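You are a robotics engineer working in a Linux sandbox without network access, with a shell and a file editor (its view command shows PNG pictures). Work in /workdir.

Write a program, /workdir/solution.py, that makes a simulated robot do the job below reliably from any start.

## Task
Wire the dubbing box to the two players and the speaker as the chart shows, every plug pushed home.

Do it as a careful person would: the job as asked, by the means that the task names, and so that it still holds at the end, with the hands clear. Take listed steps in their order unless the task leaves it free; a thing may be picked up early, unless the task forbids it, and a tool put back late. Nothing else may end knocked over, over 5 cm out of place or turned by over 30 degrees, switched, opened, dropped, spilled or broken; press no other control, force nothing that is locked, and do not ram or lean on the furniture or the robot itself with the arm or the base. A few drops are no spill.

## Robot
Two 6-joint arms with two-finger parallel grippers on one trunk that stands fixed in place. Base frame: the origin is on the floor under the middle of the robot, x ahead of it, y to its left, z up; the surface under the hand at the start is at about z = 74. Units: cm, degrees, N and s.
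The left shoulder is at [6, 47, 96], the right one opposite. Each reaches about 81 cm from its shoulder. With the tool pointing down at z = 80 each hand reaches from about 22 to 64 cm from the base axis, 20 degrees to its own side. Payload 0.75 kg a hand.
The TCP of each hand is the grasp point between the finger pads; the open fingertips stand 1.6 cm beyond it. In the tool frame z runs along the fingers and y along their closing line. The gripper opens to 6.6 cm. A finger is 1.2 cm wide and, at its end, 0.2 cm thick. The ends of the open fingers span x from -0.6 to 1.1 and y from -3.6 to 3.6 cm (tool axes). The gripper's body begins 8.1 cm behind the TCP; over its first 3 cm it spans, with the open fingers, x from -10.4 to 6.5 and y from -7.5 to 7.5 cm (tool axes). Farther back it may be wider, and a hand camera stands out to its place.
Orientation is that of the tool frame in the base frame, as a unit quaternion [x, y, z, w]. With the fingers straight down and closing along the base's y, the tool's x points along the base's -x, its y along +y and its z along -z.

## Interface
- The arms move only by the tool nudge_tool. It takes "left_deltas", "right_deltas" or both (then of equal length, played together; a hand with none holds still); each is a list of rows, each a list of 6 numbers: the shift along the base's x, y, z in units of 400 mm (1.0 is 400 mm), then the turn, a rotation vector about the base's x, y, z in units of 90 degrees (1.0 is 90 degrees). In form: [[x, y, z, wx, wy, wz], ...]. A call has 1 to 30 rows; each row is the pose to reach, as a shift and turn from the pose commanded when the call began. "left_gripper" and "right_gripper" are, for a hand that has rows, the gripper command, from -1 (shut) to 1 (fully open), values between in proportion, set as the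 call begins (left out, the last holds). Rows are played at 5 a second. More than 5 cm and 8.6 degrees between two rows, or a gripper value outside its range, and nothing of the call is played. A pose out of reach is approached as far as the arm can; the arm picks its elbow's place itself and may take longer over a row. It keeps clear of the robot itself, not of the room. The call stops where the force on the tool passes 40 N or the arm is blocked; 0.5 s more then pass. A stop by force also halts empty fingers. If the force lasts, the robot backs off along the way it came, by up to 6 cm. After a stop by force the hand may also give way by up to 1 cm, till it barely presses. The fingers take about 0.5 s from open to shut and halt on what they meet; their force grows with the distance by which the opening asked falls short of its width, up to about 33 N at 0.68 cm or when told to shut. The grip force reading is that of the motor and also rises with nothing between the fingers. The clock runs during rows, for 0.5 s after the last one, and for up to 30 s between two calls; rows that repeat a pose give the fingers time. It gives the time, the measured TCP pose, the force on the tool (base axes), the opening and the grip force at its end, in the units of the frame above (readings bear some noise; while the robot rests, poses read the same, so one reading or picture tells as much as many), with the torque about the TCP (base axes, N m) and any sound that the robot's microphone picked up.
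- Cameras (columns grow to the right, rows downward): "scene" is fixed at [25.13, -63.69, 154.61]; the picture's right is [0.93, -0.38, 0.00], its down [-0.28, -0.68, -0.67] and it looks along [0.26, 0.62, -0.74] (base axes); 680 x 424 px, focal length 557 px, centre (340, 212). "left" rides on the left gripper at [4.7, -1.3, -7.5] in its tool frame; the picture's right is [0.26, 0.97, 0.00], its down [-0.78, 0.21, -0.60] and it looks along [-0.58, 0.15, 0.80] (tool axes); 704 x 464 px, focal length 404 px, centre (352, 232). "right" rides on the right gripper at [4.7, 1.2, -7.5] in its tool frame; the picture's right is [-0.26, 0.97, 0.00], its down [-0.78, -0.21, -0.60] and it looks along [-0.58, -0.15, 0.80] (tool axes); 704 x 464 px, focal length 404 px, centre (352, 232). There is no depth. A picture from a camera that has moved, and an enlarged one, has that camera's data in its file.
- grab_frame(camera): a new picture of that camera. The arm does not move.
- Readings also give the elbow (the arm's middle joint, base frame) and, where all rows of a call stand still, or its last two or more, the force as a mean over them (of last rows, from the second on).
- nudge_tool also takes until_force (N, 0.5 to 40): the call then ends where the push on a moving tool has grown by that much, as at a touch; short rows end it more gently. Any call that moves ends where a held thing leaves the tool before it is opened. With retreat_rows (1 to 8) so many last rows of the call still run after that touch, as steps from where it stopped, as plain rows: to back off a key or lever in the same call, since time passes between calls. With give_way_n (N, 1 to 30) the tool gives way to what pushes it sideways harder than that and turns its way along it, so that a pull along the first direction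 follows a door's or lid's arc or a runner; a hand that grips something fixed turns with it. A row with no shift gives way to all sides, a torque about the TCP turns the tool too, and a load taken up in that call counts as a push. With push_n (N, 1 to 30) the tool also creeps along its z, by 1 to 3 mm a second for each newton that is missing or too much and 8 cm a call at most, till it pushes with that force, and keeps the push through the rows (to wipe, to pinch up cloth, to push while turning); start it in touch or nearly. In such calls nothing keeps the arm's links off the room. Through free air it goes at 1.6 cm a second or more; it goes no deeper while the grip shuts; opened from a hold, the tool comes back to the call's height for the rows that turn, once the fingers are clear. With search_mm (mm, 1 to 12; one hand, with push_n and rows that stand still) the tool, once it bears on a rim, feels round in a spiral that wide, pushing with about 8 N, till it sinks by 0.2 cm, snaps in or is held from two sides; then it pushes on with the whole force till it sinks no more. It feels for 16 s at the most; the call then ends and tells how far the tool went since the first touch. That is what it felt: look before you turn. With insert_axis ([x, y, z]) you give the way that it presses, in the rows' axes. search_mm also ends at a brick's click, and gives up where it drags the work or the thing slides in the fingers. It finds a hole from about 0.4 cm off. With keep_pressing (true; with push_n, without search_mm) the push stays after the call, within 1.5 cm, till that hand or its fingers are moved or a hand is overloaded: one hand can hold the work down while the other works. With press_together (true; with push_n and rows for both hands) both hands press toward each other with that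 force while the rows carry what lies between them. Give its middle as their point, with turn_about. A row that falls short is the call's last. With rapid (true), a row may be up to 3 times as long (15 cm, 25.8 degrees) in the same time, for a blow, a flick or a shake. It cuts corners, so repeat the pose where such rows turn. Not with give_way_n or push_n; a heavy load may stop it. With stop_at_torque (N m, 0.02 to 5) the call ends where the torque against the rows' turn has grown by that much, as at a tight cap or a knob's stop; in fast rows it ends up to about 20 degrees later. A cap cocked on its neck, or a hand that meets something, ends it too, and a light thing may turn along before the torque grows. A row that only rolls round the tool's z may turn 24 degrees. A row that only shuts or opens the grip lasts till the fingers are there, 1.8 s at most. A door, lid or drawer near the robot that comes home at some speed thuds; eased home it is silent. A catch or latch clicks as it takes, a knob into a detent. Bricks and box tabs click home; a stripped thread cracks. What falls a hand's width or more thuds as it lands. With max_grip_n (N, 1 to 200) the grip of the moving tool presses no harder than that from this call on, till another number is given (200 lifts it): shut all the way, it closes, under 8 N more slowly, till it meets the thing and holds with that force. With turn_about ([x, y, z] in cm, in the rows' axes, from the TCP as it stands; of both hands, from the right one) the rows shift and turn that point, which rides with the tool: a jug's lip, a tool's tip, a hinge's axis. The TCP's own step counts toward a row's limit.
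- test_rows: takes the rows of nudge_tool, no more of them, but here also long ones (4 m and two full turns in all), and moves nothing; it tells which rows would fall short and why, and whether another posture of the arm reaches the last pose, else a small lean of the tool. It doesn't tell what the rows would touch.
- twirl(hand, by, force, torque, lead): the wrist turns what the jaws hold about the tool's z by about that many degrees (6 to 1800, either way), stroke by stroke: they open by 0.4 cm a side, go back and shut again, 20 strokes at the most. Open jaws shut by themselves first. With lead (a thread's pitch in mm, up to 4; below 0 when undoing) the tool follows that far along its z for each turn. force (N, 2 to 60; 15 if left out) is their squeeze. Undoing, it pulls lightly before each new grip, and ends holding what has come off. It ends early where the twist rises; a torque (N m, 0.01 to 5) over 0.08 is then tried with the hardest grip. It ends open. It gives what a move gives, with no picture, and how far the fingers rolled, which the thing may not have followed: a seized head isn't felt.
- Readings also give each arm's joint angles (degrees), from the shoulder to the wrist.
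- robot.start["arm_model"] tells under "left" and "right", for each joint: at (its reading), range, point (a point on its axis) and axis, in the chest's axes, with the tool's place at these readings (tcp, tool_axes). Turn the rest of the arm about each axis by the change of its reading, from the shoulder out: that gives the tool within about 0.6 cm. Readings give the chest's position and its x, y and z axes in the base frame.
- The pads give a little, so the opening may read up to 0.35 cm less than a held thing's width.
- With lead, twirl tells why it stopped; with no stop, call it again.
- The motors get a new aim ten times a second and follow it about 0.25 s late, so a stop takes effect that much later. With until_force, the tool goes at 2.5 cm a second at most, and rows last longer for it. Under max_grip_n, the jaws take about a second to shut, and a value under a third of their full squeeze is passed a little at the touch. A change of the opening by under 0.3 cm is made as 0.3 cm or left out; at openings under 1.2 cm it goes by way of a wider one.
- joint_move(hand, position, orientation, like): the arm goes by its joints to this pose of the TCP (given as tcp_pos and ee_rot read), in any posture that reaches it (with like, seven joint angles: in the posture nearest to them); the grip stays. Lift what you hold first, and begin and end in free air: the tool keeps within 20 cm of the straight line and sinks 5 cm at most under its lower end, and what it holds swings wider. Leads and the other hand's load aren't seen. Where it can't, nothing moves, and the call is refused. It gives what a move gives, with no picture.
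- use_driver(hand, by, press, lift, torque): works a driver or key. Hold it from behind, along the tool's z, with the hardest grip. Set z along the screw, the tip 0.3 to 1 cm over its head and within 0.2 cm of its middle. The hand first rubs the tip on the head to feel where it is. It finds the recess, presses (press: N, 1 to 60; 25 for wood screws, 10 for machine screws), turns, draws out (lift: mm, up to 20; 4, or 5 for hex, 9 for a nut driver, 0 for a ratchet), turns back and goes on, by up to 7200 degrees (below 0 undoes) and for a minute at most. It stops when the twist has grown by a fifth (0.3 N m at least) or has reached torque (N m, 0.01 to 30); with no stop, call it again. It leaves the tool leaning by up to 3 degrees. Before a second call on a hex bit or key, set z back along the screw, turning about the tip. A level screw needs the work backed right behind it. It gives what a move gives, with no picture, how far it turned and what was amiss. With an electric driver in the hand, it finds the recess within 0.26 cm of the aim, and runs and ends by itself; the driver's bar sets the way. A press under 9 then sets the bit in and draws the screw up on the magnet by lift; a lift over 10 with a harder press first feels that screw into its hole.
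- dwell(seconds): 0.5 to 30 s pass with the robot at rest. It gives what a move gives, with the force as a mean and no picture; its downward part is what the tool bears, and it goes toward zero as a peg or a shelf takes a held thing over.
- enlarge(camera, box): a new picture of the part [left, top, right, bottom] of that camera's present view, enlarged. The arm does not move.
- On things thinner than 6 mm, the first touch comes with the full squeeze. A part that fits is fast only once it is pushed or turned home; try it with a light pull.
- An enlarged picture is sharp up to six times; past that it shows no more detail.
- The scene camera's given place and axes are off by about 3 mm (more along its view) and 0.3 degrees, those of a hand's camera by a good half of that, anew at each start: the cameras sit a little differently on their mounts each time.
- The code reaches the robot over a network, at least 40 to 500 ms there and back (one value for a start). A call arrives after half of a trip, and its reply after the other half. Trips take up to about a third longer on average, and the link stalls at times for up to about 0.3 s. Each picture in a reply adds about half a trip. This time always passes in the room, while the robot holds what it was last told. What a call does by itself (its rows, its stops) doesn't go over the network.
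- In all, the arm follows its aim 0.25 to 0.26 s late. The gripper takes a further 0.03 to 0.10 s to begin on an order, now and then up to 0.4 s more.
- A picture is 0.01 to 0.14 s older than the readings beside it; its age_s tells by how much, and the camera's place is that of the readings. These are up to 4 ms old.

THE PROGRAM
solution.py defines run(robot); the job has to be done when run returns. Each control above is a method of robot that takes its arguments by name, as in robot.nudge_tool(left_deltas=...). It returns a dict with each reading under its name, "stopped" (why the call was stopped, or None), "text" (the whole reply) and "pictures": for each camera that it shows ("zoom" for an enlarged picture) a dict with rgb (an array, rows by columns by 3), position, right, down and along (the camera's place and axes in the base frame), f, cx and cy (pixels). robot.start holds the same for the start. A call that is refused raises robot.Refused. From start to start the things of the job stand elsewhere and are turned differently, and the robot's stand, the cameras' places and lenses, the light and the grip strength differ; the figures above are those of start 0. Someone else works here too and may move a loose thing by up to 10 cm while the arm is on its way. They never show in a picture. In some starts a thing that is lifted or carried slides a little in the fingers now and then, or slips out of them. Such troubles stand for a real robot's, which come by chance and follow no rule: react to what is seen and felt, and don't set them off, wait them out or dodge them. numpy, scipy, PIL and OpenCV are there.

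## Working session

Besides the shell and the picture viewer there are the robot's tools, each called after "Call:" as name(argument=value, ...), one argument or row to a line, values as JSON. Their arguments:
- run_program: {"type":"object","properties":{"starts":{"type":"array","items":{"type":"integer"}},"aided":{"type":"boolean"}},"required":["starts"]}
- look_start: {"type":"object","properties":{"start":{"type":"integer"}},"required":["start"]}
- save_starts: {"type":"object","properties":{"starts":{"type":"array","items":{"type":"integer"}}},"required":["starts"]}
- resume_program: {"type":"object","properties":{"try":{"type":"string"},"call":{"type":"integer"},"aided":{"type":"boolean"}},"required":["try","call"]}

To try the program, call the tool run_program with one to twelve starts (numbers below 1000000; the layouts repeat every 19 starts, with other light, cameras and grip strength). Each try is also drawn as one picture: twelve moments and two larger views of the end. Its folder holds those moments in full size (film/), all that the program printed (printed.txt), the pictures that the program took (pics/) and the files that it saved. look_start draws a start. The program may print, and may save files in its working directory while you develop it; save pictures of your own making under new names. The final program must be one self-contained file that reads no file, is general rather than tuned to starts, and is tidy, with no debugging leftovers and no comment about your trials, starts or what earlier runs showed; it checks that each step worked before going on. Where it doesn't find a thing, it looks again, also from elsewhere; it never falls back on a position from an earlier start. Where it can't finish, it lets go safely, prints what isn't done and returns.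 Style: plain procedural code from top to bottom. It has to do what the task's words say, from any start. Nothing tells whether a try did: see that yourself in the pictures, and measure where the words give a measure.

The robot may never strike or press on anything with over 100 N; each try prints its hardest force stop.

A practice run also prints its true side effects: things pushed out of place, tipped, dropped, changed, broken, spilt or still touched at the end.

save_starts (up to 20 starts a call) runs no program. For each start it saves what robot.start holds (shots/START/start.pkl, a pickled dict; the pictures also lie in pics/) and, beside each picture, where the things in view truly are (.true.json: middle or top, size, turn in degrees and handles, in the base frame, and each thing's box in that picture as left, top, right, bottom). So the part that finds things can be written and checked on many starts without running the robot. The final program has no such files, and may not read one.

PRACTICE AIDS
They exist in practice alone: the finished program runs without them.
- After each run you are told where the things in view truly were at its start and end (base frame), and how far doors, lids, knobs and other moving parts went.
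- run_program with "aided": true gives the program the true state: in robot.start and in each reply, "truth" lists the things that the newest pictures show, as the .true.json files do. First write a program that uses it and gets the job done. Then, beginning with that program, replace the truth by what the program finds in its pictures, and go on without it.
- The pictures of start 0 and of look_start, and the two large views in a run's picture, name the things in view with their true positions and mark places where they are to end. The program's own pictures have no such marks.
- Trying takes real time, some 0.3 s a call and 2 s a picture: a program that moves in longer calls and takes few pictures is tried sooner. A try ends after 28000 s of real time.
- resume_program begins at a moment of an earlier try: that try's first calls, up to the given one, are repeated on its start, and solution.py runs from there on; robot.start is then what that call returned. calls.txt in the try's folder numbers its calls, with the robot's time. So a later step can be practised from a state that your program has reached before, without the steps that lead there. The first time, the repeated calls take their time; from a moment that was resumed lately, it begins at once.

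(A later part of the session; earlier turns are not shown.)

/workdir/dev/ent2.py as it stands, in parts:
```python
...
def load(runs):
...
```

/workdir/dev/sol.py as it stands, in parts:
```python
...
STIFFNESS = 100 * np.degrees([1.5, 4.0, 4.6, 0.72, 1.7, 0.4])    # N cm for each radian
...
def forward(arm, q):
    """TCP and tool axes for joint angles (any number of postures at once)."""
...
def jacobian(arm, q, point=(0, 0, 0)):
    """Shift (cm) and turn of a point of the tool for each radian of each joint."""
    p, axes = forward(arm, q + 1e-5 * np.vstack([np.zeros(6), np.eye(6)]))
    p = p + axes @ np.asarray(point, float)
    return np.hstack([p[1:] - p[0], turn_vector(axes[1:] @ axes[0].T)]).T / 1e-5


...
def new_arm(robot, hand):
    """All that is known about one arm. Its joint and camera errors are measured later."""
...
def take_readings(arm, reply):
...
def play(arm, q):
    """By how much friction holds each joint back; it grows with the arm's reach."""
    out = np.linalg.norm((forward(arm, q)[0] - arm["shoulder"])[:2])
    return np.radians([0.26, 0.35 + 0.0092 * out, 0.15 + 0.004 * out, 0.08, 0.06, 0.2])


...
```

View /workdir/view/m.png

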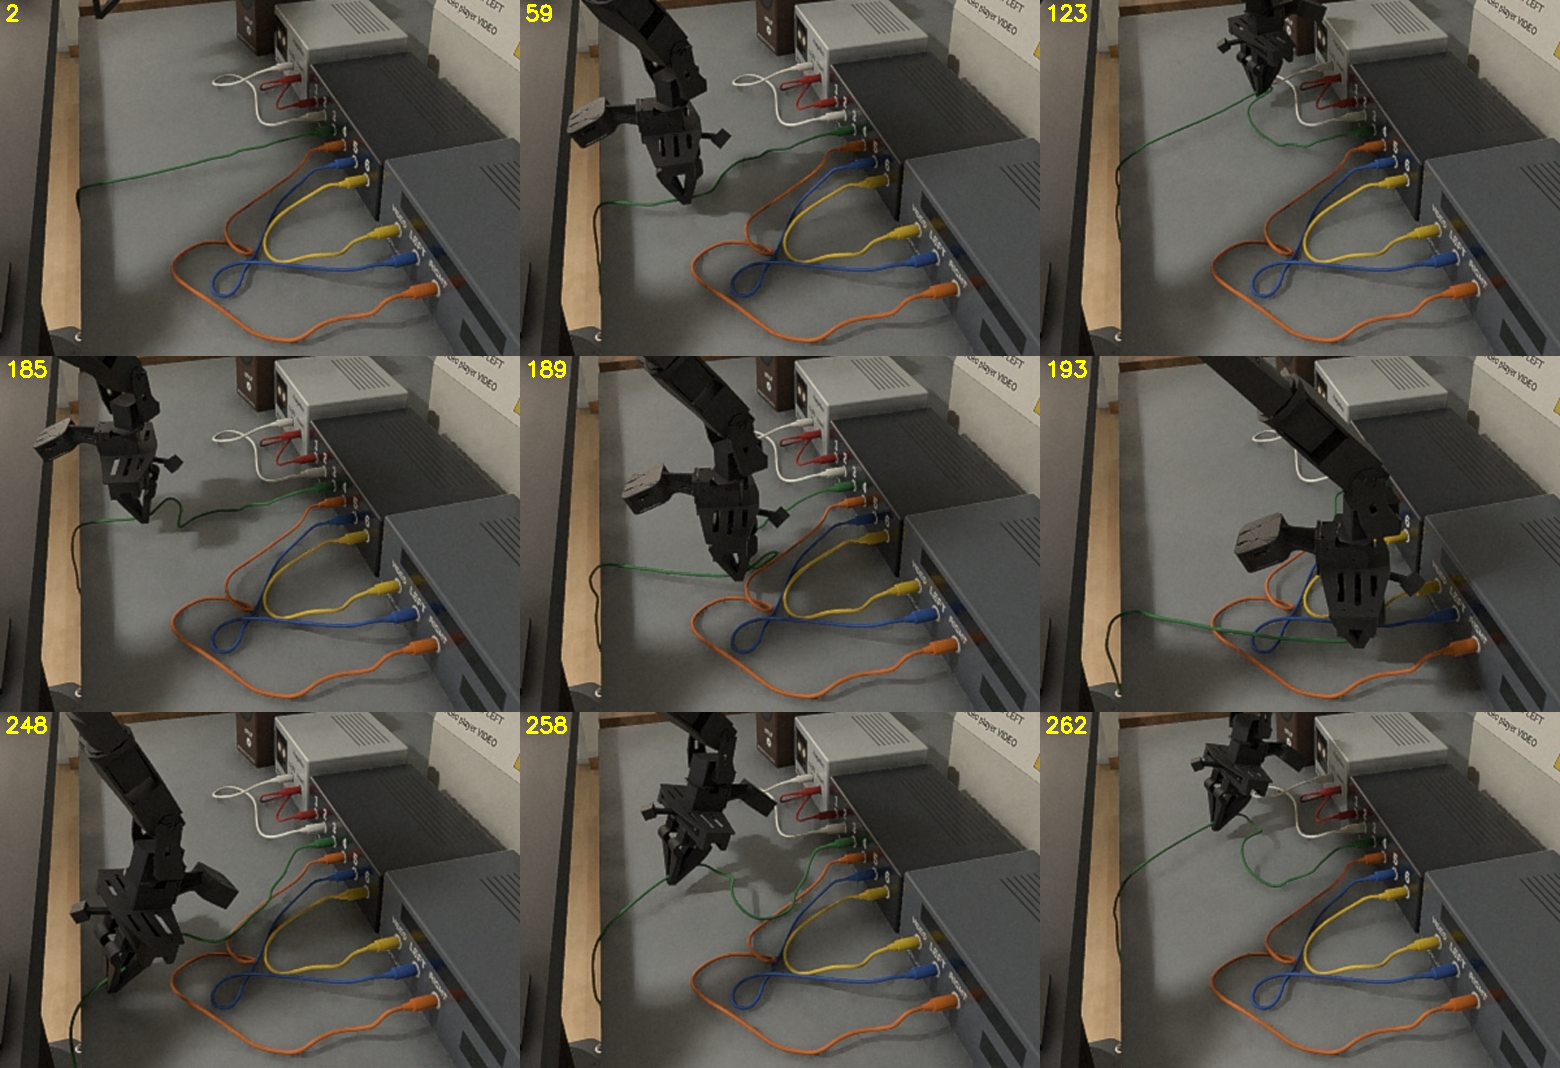

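```bash
cd /workdir
cat > dev/t31.py <<'E'
import sys,pickle,glob; sys.path.insert(0,'dev')
from sol import *
def data(run,hand):
    s,log=pickle.load(open('runs/%s/log.pkl'%run,'rb'))
    class R: start=s
    arm=new_arm(R,hand); rows=[]
    for n,name,kw,e in log:
        if name=='nudge_tool':
            before=arm['read']; take_readings(arm,e)
            if hand+'_deltas' in kw:
                tau=-np.r_[arm['force'],100*arm['torque']]@jacobian(arm,arm['read'])
                rows.append((n,arm['read'],arm['read']-before,tau,len(kw[hand+'_deltas']),bool(e['stopped']),arm['opening'],play(arm,arm['read']),forward(arm,arm['read'])[0]))
    return rows
if __name__=='__main__':
  for run in sys.argv[1:]:
    for hand in ('right',):
        R=[r for r in data(run,hand) if not r[5] and r[8][2]>81 and r[4]<=9]
        out=[]
        for j in range(5):
            v=np.array([(np.sign(r[2][j]),r[3][j]/STIFFNESS[j]/r[7][j]) for r in R if abs(r[2][j])>np.radians(1.5)])
            a,b=np.median(v[v[:,0]>0,1]),np.median(v[v[:,0]<0,1])
            out.append('%.2f(%+.2f)'%((a-b)/2,(a+b)/2))
        print(run,hand,len(R),*out)
E
python3 dev/t31.py 031_start234 031_start230 $(ls runs | grep ^027)
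```

```text
031_start234 right 121 0.49(+0.12) 0.01(-0.11) 1.92(-0.24) 2.29(-0.11) -2.33(+2.79)
031_start230 right 157 0.28(-0.43) -0.11(-0.13) 2.00(-0.11) 2.04(-2.08) -1.84(+13.60)Traceback (most recent call last):
  File "/workdir/dev/t31.py", line 17, in <module>
    R=[r for r in data(run,hand) if not r[5] and r[8][2]>81 and r[4]<=9]
                  ~~~~^^^^^^^^^^
  File "/workdir/dev/t31.py", line 4, in data
    s,log=pickle.load(open('runs/%s/log.pkl'%run,'rb'))
                      ~~~~^^^^^^^^^^^^^^^^^^^^^^^^^^^^
FileNotFoundError: [Errno 2] No such file or directory: 'runs/027_start211/log.pkl'
```

```bash
cd /workdir; ls runs/*/log.pkl | sed 's/runs.//;s/.log.pkl//' | tail -42 | tr '\n' ' '; echo; cat > /tmp/a.py <<'E'
import sys; sys.path.insert(0,'dev')
from t31 import *
R=data('031_start234','right')
for r in R:
    if 92<r[0]<115 or 160<r[0]<175: print(r[0],r[4],np.degrees(r[2]),'lag',np.degrees(r[3]/STIFFNESS),'play',np.degrees(r[7][:3]),r[8])
E
python3 /tmp/a.py
```

```text
026_start196 026_start198 026_start200 026_start27 026_start4 026_start6 027_start212 027_start216 027_start217 027_start219 027_start220 027_start221 027_start223 027_start224 027_start225 027_start226 027_start227 028_start1902 028_start1921 028_start1940 028_start1959 028_start1978 028_start1997 028_start2016 028_start2035 028_start2054 028_start2073 028_start2092 028_start2111 029_start2130 029_start2149 029_start2168 029_start2187 029_start2206 029_start2225 029_start2244 029_start2263 029_start2282 029_start2301 031_start230 031_start234 032_start230 
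94 3 [-0.58 -0.85  0.8  -0.44 -1.23  0.09] lag [-0.15 -0.28  0.52 -0.2   1.02 -0.27] play [0.26 0.95 0.41] [56.85 -6.03 79.27]
95 3 [-0.19  0.24  0.1   0.7  -0.16 -0.96] lag [ 0.13  0.44  0.15 -0.02 -0.01 -0.08] play [0.26 0.95 0.41] [56.86 -6.16 78.97]
96 3 [-0.16  0.71 -1.54  0.29  0.34 -0.47] lag [-0.06 -0.02 -0.62  0.03 -1.07 -0.03] play [0.26 0.95 0.41] [57.34 -5.95 79.11]
97 3 [-0.09  0.02 -0.72  0.61  0.31 -0.5 ] lag [-0.84 -0.69 -0.4  -0.12 -0.34  0.12] play [0.26 0.96 0.41] [57.56 -5.77 79.51]
98 3 [-0.31  0.3   0.02 -0.21  0.01  0.19] lag [ 0.03  0.32 -0.05  0.01 -0.2   0.03] play [0.26 0.96 0.41] [57.72 -6.14 79.14]
99 4 [-0.13  0.7  -1.49  0.42  1.25 -0.38] lag [-0.39  0.09 -0.64 -0.11 -1.27 -0.18] play [0.26 0.96 0.41] [57.92 -6.05 79.09]
100 4 [-0.07  0.3  -0.75  0.43  0.9  -0.46] lag [-1.28  0.16 -1.02 -0.41 -1.96 -0.34] play [0.26 0.96 0.41] [57.94 -6.01 79.07]
101 4 [ 0.1   0.08  0.   -0.6  -0.19  0.63] lag [-1.36  0.3  -0.48 -0.51 -1.18 -0.15] play [0.26 0.96 0.41] [57.96 -5.99 79.01]
102 4 [-0.02  0.03 -0.04  0.09  0.01 -0.2 ] lag [-2.11  0.16 -0.97 -0.64 -2.   -0.19] play [0.26 0.96 0.41] [57.97 -5.99 79.  ]
103 2 [ 0.05  0.06 -0.14 -0.11  0.23  0.14] lag [-0.48 -0.39 -0.62 -0.12 -0.92 -0.06] play [0.26 0.96 0.41] [57.93 -5.96 78.98]
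104 4 [ 0.48 -1.73  3.99 -0.25 -3.39  0.64] lag [ 0.54 -0.2   0.61  0.18  1.13  0.13] play [0.26 0.95 0.41] [57.19 -5.98 78.98]
105 3 [ 1.03 -0.19  0.49 -1.52 -0.28  2.27] lag [ 0.33 -0.39  0.44  0.12  0.92  0.08] play [0.26 0.95 0.41] [56.5  -5.34 78.92]
108 3 [-1.45 -0.43 -0.45  4.32  2.43 -5.02] lag [-0.44 -0.95 -0.47 -0.1  -0.33 -0.12] play [0.26 0.95 0.41] [56.82 -6.21 79.28]
109 3 [ 0.01  0.01 -0.03 -0.44 -0.01 -0.03] lag [ 0.35 -0.04 -0.61  0.07 -1.04 -0.16] play [0.26 0.95 0.41] [56.87 -6.25 79.29]
110 3 [-0.1   0.64 -0.99  0.99  0.01 -1.4 ] lag [-0.21 -0.09 -0.67 -0.02 -1.16 -0.14] play [0.26 0.95 0.41] [57.11 -6.   79.23]
111 3 [-0.32  0.33 -0.9  -0.03  0.74  0.12] lag [-0.57 -0.04 -0.63 -0.09 -1.12 -0.02] play [0.26 0.95 0.41] [57.45 -6.17 79.31]
112 3 [-0.14  0.32 -0.72  0.12  0.53 -0.07] lag [-0.7  -0.05 -0.7  -0.13 -1.25 -0.09] play [0.26 0.96 0.41] [57.63 -6.19 79.32]
113 4 [-0.2   0.68 -1.33  0.07  0.67 -0.18] lag [-0.79 -0.28 -0.78 -0.16 -1.31 -0.09] play [0.26 0.96 0.41] [57.98 -6.16 79.3 ]
114 4 [-0.31  0.89 -1.83  0.59  1.44 -0.95] lag [-0.67 -0.21 -0.94 -0.11 -1.68 -0.19] play [0.26 0.96 0.42] [58.31 -6.16 79.23]
161 3 [-0.82 -0.69 -0.28  1.51  1.2  -1.66] lag [-0.08 -0.59 -0.14 -0.12  0.09 -0.03] play [0.26 0.83 0.36] [ 56.91 -33.6   79.52]
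162 3 [ 0.    0.49 -0.26 -0.18  0.09 -0.08] lag [ 0.39  0.03 -0.48  0.   -0.73  0.04] play [0.26 0.83 0.36] [ 56.93 -33.63  79.21]
163 3 [-0.12  0.16 -0.68  0.28  0.63 -0.45] lag [ 0.51 -0.18 -0.72 -0.01 -1.    0.1 ] play [0.26 0.84 0.36] [ 57.15 -33.69  79.34]
164 3 [-0.06  0.25 -0.5   0.17  0.22 -0.23] lag [-0.02 -0.11 -0.67 -0.19 -0.9   0.05] play [0.26 0.84 0.36] [ 57.33 -33.68  79.34]
165 3 [-0.05  0.24 -0.38  0.3   0.07  0.28] lag [-0.29  0.04 -0.47 -0.24 -0.76 -0.04] play [0.26 0.84 0.36] [ 57.47 -33.64  79.3 ]
166 3 [ 0.17 -1.36  1.67 -0.39 -0.9   0.36] lag [-0.05 -0.27  0.36  0.12  0.7   0.07] play [0.26 0.84 0.36] [ 57.04 -33.6   79.79]
167 3 [-0.02  0.55 -0.28  0.67  0.33 -0.69] lag [-0.05  0.1  -0.32 -0.18 -0.53 -0.14] play [0.26 0.83 0.36] [ 56.93 -33.57  79.37]
168 3 [-0.03  0.16 -0.34 -0.62 -0.03  0.34] lag [ 0.32 -0.03 -0.36  0.02 -0.6   0.03] play [0.26 0.84 0.36] [ 57.16 -33.63  79.43]
169 3 [-0.01  0.17 -0.17  0.09 -0.03 -0.31] lag [ 0.07 -0.09 -0.67 -0.21 -0.94 -0.04] play [0.26 0.84 0.36] [ 57.22 -33.6   79.36]
170 3 [-0.3   0.4  -0.96  1.24  0.84 -0.94] lag [-0.34 -0.11 -0.64 -0.34 -0.87 -0.05] play [0.26 0.84 0.36] [ 57.46 -33.68  79.36]
171 4 [ 0.04  0.54 -0.86 -0.76  0.26  0.6 ] lag [ 0.19 -0.2  -0.72 -0.19 -0.99 -0.08] play [0.26 0.84 0.36] [ 57.82 -33.68  79.31]
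172 4 [ 0.01  0.27 -0.61  0.2   0.98 -0.5 ] lag [-0.37 -0.04 -1.02 -0.52 -1.48 -0.11] play [0.26 0.84 0.36] [ 57.83 -33.71  79.26]
173 4 [-0.01  0.13 -0.22  0.4   0.12 -0.46] lag [-0.08 -0.04 -1.34 -0.54 -2.01 -0.23] play [0.26 0.84 0.36] [ 57.87 -33.65  79.23]
174 4 [ 0.12  0.28 -0.27 -0.32  0.24  0.82] lag [-0.46 -0.05 -1.54 -0.71 -2.3  -0.16] play [0.26 0.84 0.36] [ 57.89 -33.6   79.1 ]
```

```bash
cd /workdir; ls; ls runs 2>/dev/null | tail -5; wc -l src/*.py
```

```text
build.py
dev
pics
runs
shots
solution.py
src
src_v1
src_v2
src_v3
src_v4
src_v5
src_v6
start0
view
030_start238
030_start239
031_start230
031_start234
032_start230
   53 src/dbg.py
  296 src/p1_arm.py
  269 src/p2_sockets.py
  173 src/p3_room.py
  327 src/p4_plugs.py
  127 src/p5_a_planning.py
  120 src/p5_b_searching.py
  201 src/p5_c_handling.py
  198 src/p6_plugging.py
  145 src/p7_job.py
 1909 total
```

```bash
cd /workdir; cat src/p6_plugging.py src/p7_job.py
```

```text
# ---------------------------------------------------------------- plugging in

PIN_LENGTH = PIN_TIP - BODY_FRONT
BODY_PUSH, SLEEVE_PUSH = 20.0, 36.0     # the hardest push (N) with the fingers on a plug's body, and behind it

# Where the pin is aimed in one attempt after another: outward and up from the hole (cm). A pin that misses slides down.
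AIMS = [(0.02, 0.07), (0.03, 0.13), (0.0, 0.04), (0.09, 0.17), (-0.07, 0.1), (0.02, -0.07), (0.02, 0.25)]


def sits_well(held):
    """Whether a plug sits deep enough in the fingers, and stands out of them far enough, to be pushed in."""
    offset = GRIP_POINT - held["middle"]
    along = offset @ held["axis"]
    return -1.6 < along < 0.45 and (offset - along * held["axis"])[2] > -0.6 and 0.15 < lean_of(held) < 0.85


def pin_offset(arm, socket):
    """Where the held plug's tip is from the socket's mouth: into the panel, to the left, up."""
    p, axes = tool_pose(arm)
    return (p + axes @ (arm["held"]["middle"] + PIN_TIP * arm["held"]["axis"]) - socket["place"]) @ socket["axes"]


def pin_pose(arm, socket, offset):
    into = socket["axes"][:, 0]
    return holding_pose(arm["held"], socket["place"] + socket["axes"] @ offset - PIN_TIP * into, into, socket["roll"])


def line_up(arm, socket, aim):
    """Bring the pin before the hole in short steps, all one way, so that no joint has to turn back at the end."""
    for _ in range(4):
        for depth in (-1.2, -0.95, -0.7, -0.48, -0.28):
            if not move(arm, pin_pose(arm, socket, [depth, *aim])):
                return False
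            D("    hover", pin_offset(arm, socket))  #DBG
        if np.linalg.norm(pin_offset(arm, socket)[1:] - aim) < 0.15:
            break
    return True


def enter(arm, socket, aim):
    """Start the pin into its hole with a light push. False if it bears on the panel."""
    reached = pin_offset(arm, socket)[0]
    for depth, force in ((0.15, 0), (0.45, 1), (0.65, 3), (0.7, 6), (0.7, 6)):
        before, load = reached, lead_for(arm, GRIP_POINT, force * socket["axes"][:, 0])
        going = move(arm, pin_pose(arm, socket, [min(depth, before + 0.45), *(aim * (force < 3))]), step=0.25, load=load)
        reached, *aside = pin_offset(arm, socket)
        D("    enter", force, pin_offset(arm, socket), arm["force"] @ socket["axes"])  #DBG
        if not going or reached > 0.55 or (force and np.linalg.norm(aside) > 0.3) or (force > 3 and reached < before + 0.15):
            break
    return reached > 0.38


def push(arm, into, force, hardest, farthest):
    """Push the plug in the fingers harder step by step, steering against drift. True when it is heard to snap home."""
    start, gone, steer = tool_pose(arm)[0], 0.0, np.zeros(3)
    axes0 = tool_pose(arm)[1]  #DBG
    for _ in range(24):
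        last = "snap" in arm["heard"]
        going = shift_tool(arm, 0.12 * into, load=lead_for(arm, GRIP_POINT, force * into + steer))
        moved = tool_pose(arm)[0] - start
        D("    push", force, moved @ about(2, bearing(into)), arm["force"] @ about(2, bearing(into)), arm["opening"], steer[1:], np.degrees(turn_vector(tool_pose(arm)[1] @ axes0.T)).round())  #DBG
        force += 3 * ("snap" not in arm["heard"] and moved @ into - gone < 0.22)
        gone = moved @ into
        steer = np.clip(steer - 8 * (moved - gone * into), -0.2 * force, 0.2 * force)
        if last or not going or force > hardest or gone > farthest or arm["opening"] < 0.3:
            break
    ease_off(arm)
    return "snap" in arm["heard"]


def note_slide(cell, k, beyond):
    """A unit slides along under a hard push. Correct its place by how far the plug went beyond home, and aside."""
    shift = [max(beyond[0], 0), beyond[1] * (abs(beyond[1]) > 0.5), 0]
    shift_unit(cell, SOCKET_UNIT[k], socket_axes(cell, k) @ shift)


def plug_in(cell, arm, k):
    """Carry the held plug to a socket, push it in and let go of it. False if it is still in the fingers, or lost."""
    lost_sight, panel = False, None
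    arm["heard"].discard("snap")
    for attempt, aim in enumerate(np.array(AIMS) * [arm["side"], 1]):
        cost, roll = plugging(cell, arm, arm["held"], k)
        if cost == np.inf:
            cost, roll = plugging(cell, arm, arm["held"], k, 0.5)
        if cost == np.inf or not sits_well(arm["held"]):
            D("  can't plug", cost, sits_well(arm["held"]))  #DBG
            return False
        socket = {"place": cell["sockets"][k], "axes": socket_axes(cell, k), "roll": roll}
        into = socket["axes"][:, 0]
        p, axes = pin_pose(arm, socket, about(0, roll) @ [-1.5 - 0.8 * lost_sight, 0.55 * arm["side"] * (-1) ** (attempt // 2 + 1), -0.6])
        if attempt == 0 and not carry(cell, arm, p - 2 * into + 2 * UP, axes):
            return False
        if not (arm["opening"] > 0.9 and move(arm, (p, axes)) and measure_held(arm) and sits_well(arm["held"])):
            return False
        view = look_enlarged(arm, socket["place"], 3.0)
        place, seen = measure_collar(view, socket["place"], bearing(into), SOCKET_SHADE[k], 0.8 + 0.8 * lost_sight)
        D("  collar", SOCKET_NAME[k], (place - cell["sockets"][k]) @ socket["axes"], seen, "roll", np.degrees(roll), "cost", cost, np.degrees(joints(arm)).round())  #DBG
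        lost_sight = seen < 0.33
        if lost_sight:
            if shift_tool(arm, 2.5 * UP - 3 * into):
                locate_unit(cell, look(arm), SOCKET_UNIT[k])
            continue
        if np.linalg.norm((place - socket["place"])[:2]) > 0.9 and attempt < 4:
            shift_unit(cell, SOCKET_UNIT[k], place - socket["place"])
            continue
        ray = unit(place - view["at"])
        socket["place"] = place + ray * (0.15 if panel is None else (panel - place @ into) / (ray @ into))
        if not line_up(arm, socket, aim):
            continue
        if enter(arm, socket, aim):
            cell["plugged"][k] = push(arm, into, 5.0, BODY_PUSH, PIN_LENGTH + 0.6 - pin_offset(arm, socket)[0])
            note_slide(cell, k, pin_offset(arm, socket) - [PIN_LENGTH + 0.3, 0, 0])
            D("  HOME", arm["hand"], arm["held"]["colour"], k, attempt, cell["plugged"][k], pin_offset(arm, socket))  #DBG
            let_go(arm)
            return True
        ease_off(arm)
        offset = pin_offset(arm, socket)
        panel = socket["place"] @ into + np.clip(offset[0] - 0.03, -0.2, 0.2)
        move(arm, pin_pose(arm, socket, offset * [0, 1, 1] - [1, 0, 0]), step=0.5)
    return False


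def look_at_socket(cell, k):
    """A picture of a socket from above, by the arm that has the better view of it."""
    heading = cell["units"][SOCKET_UNIT[k], 2]
    options = [(vantage(cell, arm, seated_middle(cell, k), 16, heading, np.radians(15), 5.5), arm)
               for arm in cell["arms"].values()]
    (cost, p, axes), arm = min(options, key=lambda option: option[0][0] + 1.5 * option[1]["parked"])
    return look(arm) if cost < np.inf and travel(cell, arm, p, axes, 5.5) else None


def inspect(cell, k, colour):
    """Look at a socket and note if it is empty, or if its plug is plainly not home. Returns the plug, if it shows."""
    view = look_at_socket(cell, k)
    if view is None:
        return None
    empty = locate_unit(cell, view, SOCKET_UNIT[k])
    plug = find_standing(cell, view, k, colour)
    if plug["match"] < 0.75 and k not in empty and colour != "white":
        plug = max(plug, find_standing(cell, view, k, colour, (1.1, -1.1, 1.8, -1.8)), key=lambda fit: fit["match"])
    D("  inspect", SOCKET_NAME[k], cell["plugged"][k], "empty", np.array(empty), "gap", plug["gap"], "match", plug["match"], "rim", plug["rim"], (plug["middle"] - seated_middle(cell, k)) @ socket_axes(cell, k), plug["axis"] @ socket_axes(cell, k))  #DBG
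    if plug["match"] > 0.6:
        if min(plug["match"], plug["rim"]) > 0.85 and plug["gap"] > 0.25:
            cell["plugged"][k] = False
        moved = plug["middle"] + (BODY_FRONT + plug["gap"]) * plug["axis"] - cell["sockets"][k]
        if min(plug["match"], plug["rim"]) > 0.8 and np.linalg.norm(moved[:2]) > 0.7:
            shift_unit(cell, SOCKET_UNIT[k], moved)
        return plug
    if k in empty:
        del cell["plugged"][k]
    return None


def push_by_sleeve(cell, k, plug):
    """Push a standing plug in, with the fingers round its sleeve and against its body. True if they got to push."""
    around = dict(cell, plugged=[other for other in cell["plugged"] if other != k])
    options = []
    for arm, lean in product(cell["arms"].values(), PLUGGING_LEANS):
        held = ideal_hold(lean, False, -2.6)
        held["middle"] -= [0, 0, 0.45]
        cost, roll = plugging(around, arm, held, k)
        options.append((cost + 3 * abs(lean - PLUGGING_LEANS[0]) + arm["parked"], arm, held, roll))
    cost, arm, held, roll = min(options, key=lambda option: option[0])
    p, axes = holding_pose(held, plug["middle"], unit(plug["axis"] * [1, 1, 0]), roll)
    if cost == np.inf or not travel(around, arm, p - 2.8 * axes[:, 2], axes, 3.0):
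        return False
    plug = find_standing(cell, look(arm), k, plug["colour"])
    D("  above", plug["gap"], plug["match"], plug["rim"], np.degrees(roll), cost)  #DBG
    if min(plug["match"], plug["rim"]) < 0.5:
        return False
    into = unit(plug["axis"] * [1, 1, 0])
    p, axes = holding_pose(held, plug["middle"], plug["axis"], roll)
    arm["heard"].discard("snap")
    taken = close_on(arm, p, axes) and 0.3 < arm["opening"] < 1.0
    D("  sleeve", arm["hand"][0], (tool_pose(arm)[0] - p) @ axes, arm["opening"], plug["gap"])  #DBG
    if taken:
        before = tool_pose(arm)[0]
        cell["plugged"][k] = push(arm, into, 9.0, SLEEVE_PUSH, plug["gap"] + 2.0)
        note_slide(cell, k, (tool_pose(arm)[0] - before - (plug["gap"] + 0.7) * into) @ socket_axes(cell, k))
    D("  pressed", cell["plugged"][k], arm["opening"])  #DBG
    let_go(arm)
    return taken


def press_home(cell, k, colour):
    """See to it that the plug in a socket is home: heard to snap, or pushed hard and seen to lie against its collar."""
    pushed = False
    for _ in range(4):
        plug = inspect(cell, k, colour)
        if plug and pushed and abs(plug["gap"]) < 0.07 and min(plug["match"], plug["rim"]) > 0.8:
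            cell["plugged"][k] = True
        if plug is None or cell["plugged"][k]:
            return
        pushed = push_by_sleeve(cell, k, plug)
        if cell["plugged"][k]:
            return


# ---------------------------------------------------------------- the job

# The wiring chart: each lead's two sockets. The leads are listed in the order in which they are laid.
CHART = {"red": ("tape RIGHT", "port 1"), "yellow": ("video VIDEO", "port 6"), "white": ("tape LEFT", "port 2"),
         "blue": ("video LEFT", "port 5"), "orange": ("video RIGHT", "port 4"), "green": ("speaker INPUT", "port 3")}

# Poses of the left hand from which it surveys the units (x, y, z, heading, lean, roll); the right hand's are mirrored.
SURVEY = [(28, 38, 97, 0, 10, 0), (28, 25, 100, -40, 0, 0), (30, 20, 92, -45, 25, 0),
          (31, 2, 92, -15, 20, -30), (30, 10, 95, 35, 10, 0), (30, 22, 90, 0, 25, 15)]

TIME_LIMIT = 3000       # s; after this nothing new is begun


def time_is_up(cell):
    return any(arm["clock"] > TIME_LIMIT for arm in cell["arms"].values())


def survey(cell):
    """Look at the units from several sides with both hands; find the sockets and the arms' errors."""
    arms = cell["arms"].values()
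    for arm in arms:
        arm["parked"] = move(arm, parking_pose(arm), step=3.5, opening=FULL_OPENING)
    for change in ((0, 0, 0, 0, 0, 0), (3, 5, 1, 8, 4, 0), (-2, -4, 3, -5, -6, 0)):
        for arm in arms:
            for pose in np.add(SURVEY, change) * [1, arm["side"], 1, arm["side"], 1, arm["side"]]:
                move(arm, (pose[:3], tool_frame(*np.radians(pose[3:]))), step=3.5)
                view = look(arm)
                cell["views"].append(dict(view, collars=find_collars(view)))
            arm["parked"] = move(arm, parking_pose(arm), step=3.5)
            arm["cast"] = white_balance(cell["views"][-len(SURVEY):])
        found = calibrate(cell) and np.bincount(SOCKET_UNIT, cell["sightings"]).min() >= 2
        if "fit" in cell: D("survey", found, "table", cell["table"], cell["sightings"], (cell["units"] * [1, 1, 57.3]).ravel(), cell["fit"][1].mean())  #DBG
        if found:
            return True
    return False


def look_over_table(cell):
    """Note where the plugs of all leads lie."""
    for view in sweep(cell, [np.array([middle_line(cell), y, cell["table"]]) for y in (26, -26)]):
        for colour, spots in cell["last seen"].items():
            for plug in find_lying(cell, view, colour):
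                if plug["sureness"] > 0.82 and all(np.linalg.norm((plug["middle"] - spot)[:2]) > 1.6 for spot in spots):
                    spots.append(plug["middle"])
        if all(len(spots) >= 2 for spots in cell["last seen"].values()):
            break
    D("overview", {colour: len(spots) for colour, spots in cell["last seen"].items()})  #DBG


def confirm(cell, plan, sockets):
    """Look closely at the chosen plug with the hand that is to take it, and plan anew. None if it is not there."""
    for only in (False, True):
        if plan["cost"] == np.inf:
            break
        arm = plan["arm"]
        plug = look_closely(cell, arm, plan["plug"], plan["grasp"][1])
        plan = plug and plan_move(cell, [plug], sockets, [arm["hand"]] if only else HANDS)
        if plan is None or plan["arm"] is arm:
            break
    return plan


def carry_out(cell, plan):
    """Take a plug and plug it in, or lay it down where it can be taken better."""
    arm, plug, k = plan["arm"], plan["plug"], plan["socket"]
    if pick_up(cell, arm, plug, *plan["grasp"]) and plan["direct"] and plug_in(cell, arm, k):
        if not cell["plugged"][k]:
            press_home(cell, k, plug["colour"])
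    elif not arm["held"]:
        cell["tried"].append(plug["middle"])
    else:
        cell["slips"] += plan["direct"]
        if not lay_down(cell, arm, plan):
            D(" LOST")  #DBG
            cell["slips"] += not plan["direct"]
        cell["last seen"][plug["colour"]].append(tool_pose(arm)[0])
        let_go(arm)


def wire_lead(cell, colour, heading):
    """Plug in the ends of one lead that are still loose; heading is the side from which they are looked for."""
    mirages, hauls = [], 0
    cell.update(tried=[], slips=0, snags=0)
    for _ in range(14):
        SAVE(cell)  #DBG
        sockets = [k for k in cell["wiring"][colour] if k not in cell["plugged"]]
        if not sockets or time_is_up(cell):
            return
        plugs = find_plugs(cell, colour, len(sockets), mirages, heading)
        if not plugs:
            hauls += 1
            if hauls > 4 or not haul_in(cell, colour, mirages):
                return
            mirages.clear()
            continue
        first = plan_move(cell, plugs, sockets)
        if first is None:
            return
        cell["last seen"][colour] = [plug["middle"] for plug in sorted(plugs, key=lambda plug: plug is first["plug"])]
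        plan = confirm(cell, first, sockets)
        if plan: D(" PLAN", colour, plan["arm"]["hand"], "direct" if plan["direct"] else "for " + plan["plugger"]["hand"], SOCKET_NAME[plan["socket"]], np.degrees(plan["grasp"]), plan["cost"])  #DBG
        if plan is None:
            mirages.append(first["plug"])
        elif plan["cost"] == np.inf or tries(cell, plan["plug"]["middle"]) % 3 == 2:
            cell["tried"].append(plan["plug"]["middle"])
            if not tow(cell, plan["plug"]) and tries(cell, plan["plug"]["middle"]) % 2 == 0:
                haul_in(cell, colour)
        else:
            carry_out(cell, plan)


def left_to_do(cell):
    return ["%s lead in %s" % (colour, SOCKET_NAME[k]) for colour, sockets in cell["wiring"].items() for k in sockets
            if not cell["plugged"].get(k)]


def run(robot):
    # "plugged" tells, for each socket that holds a plug, whether the plug is home.
    cell = {"arms": {hand: new_arm(robot, hand) for hand in HANDS}, "table": 74.0, "views": [], "plugged": {},
            "wiring": {colour: [SOCKET_NAME.index(name) for name in names] for colour, names in CHART.items()},
            "last seen": {colour: [] for colour in CHART}}
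    if not survey(cell):
        print("Not done: the sockets were not found, so nothing is wired.")
        return
    look_over_table(cell)
    arms = cell["arms"].values()
    colour_of = {k: colour for colour, sockets in cell["wiring"].items() for k in sockets}
    for heading in np.radians([0, 45, -45] * 2):
        for colour in CHART:
            if not any("pop" in arm["heard"] for arm in arms):      # a plug that pops out is seen to first
                wire_lead(cell, colour, heading)
        D("ROUND", left_to_do(cell))  #DBG
        for arm in arms:
            arm["heard"].clear()
        for k in sorted(cell["plugged"]):
            press_home(cell, k, colour_of[k])
        if time_is_up(cell) or not left_to_do(cell) and not any("pop" in arm["heard"] for arm in arms):
            break
    for arm in arms:
        if not arm["parked"] and not park(cell, arm):
            shift_tool(arm, 12 * UP)
    D("END", left_to_do(cell), "cpu", time.process_time())  #DBG
    print("Not done: " + ", ".join(left_to_do(cell)) if left_to_do(cell) else "All twelve plugs are home.")
```

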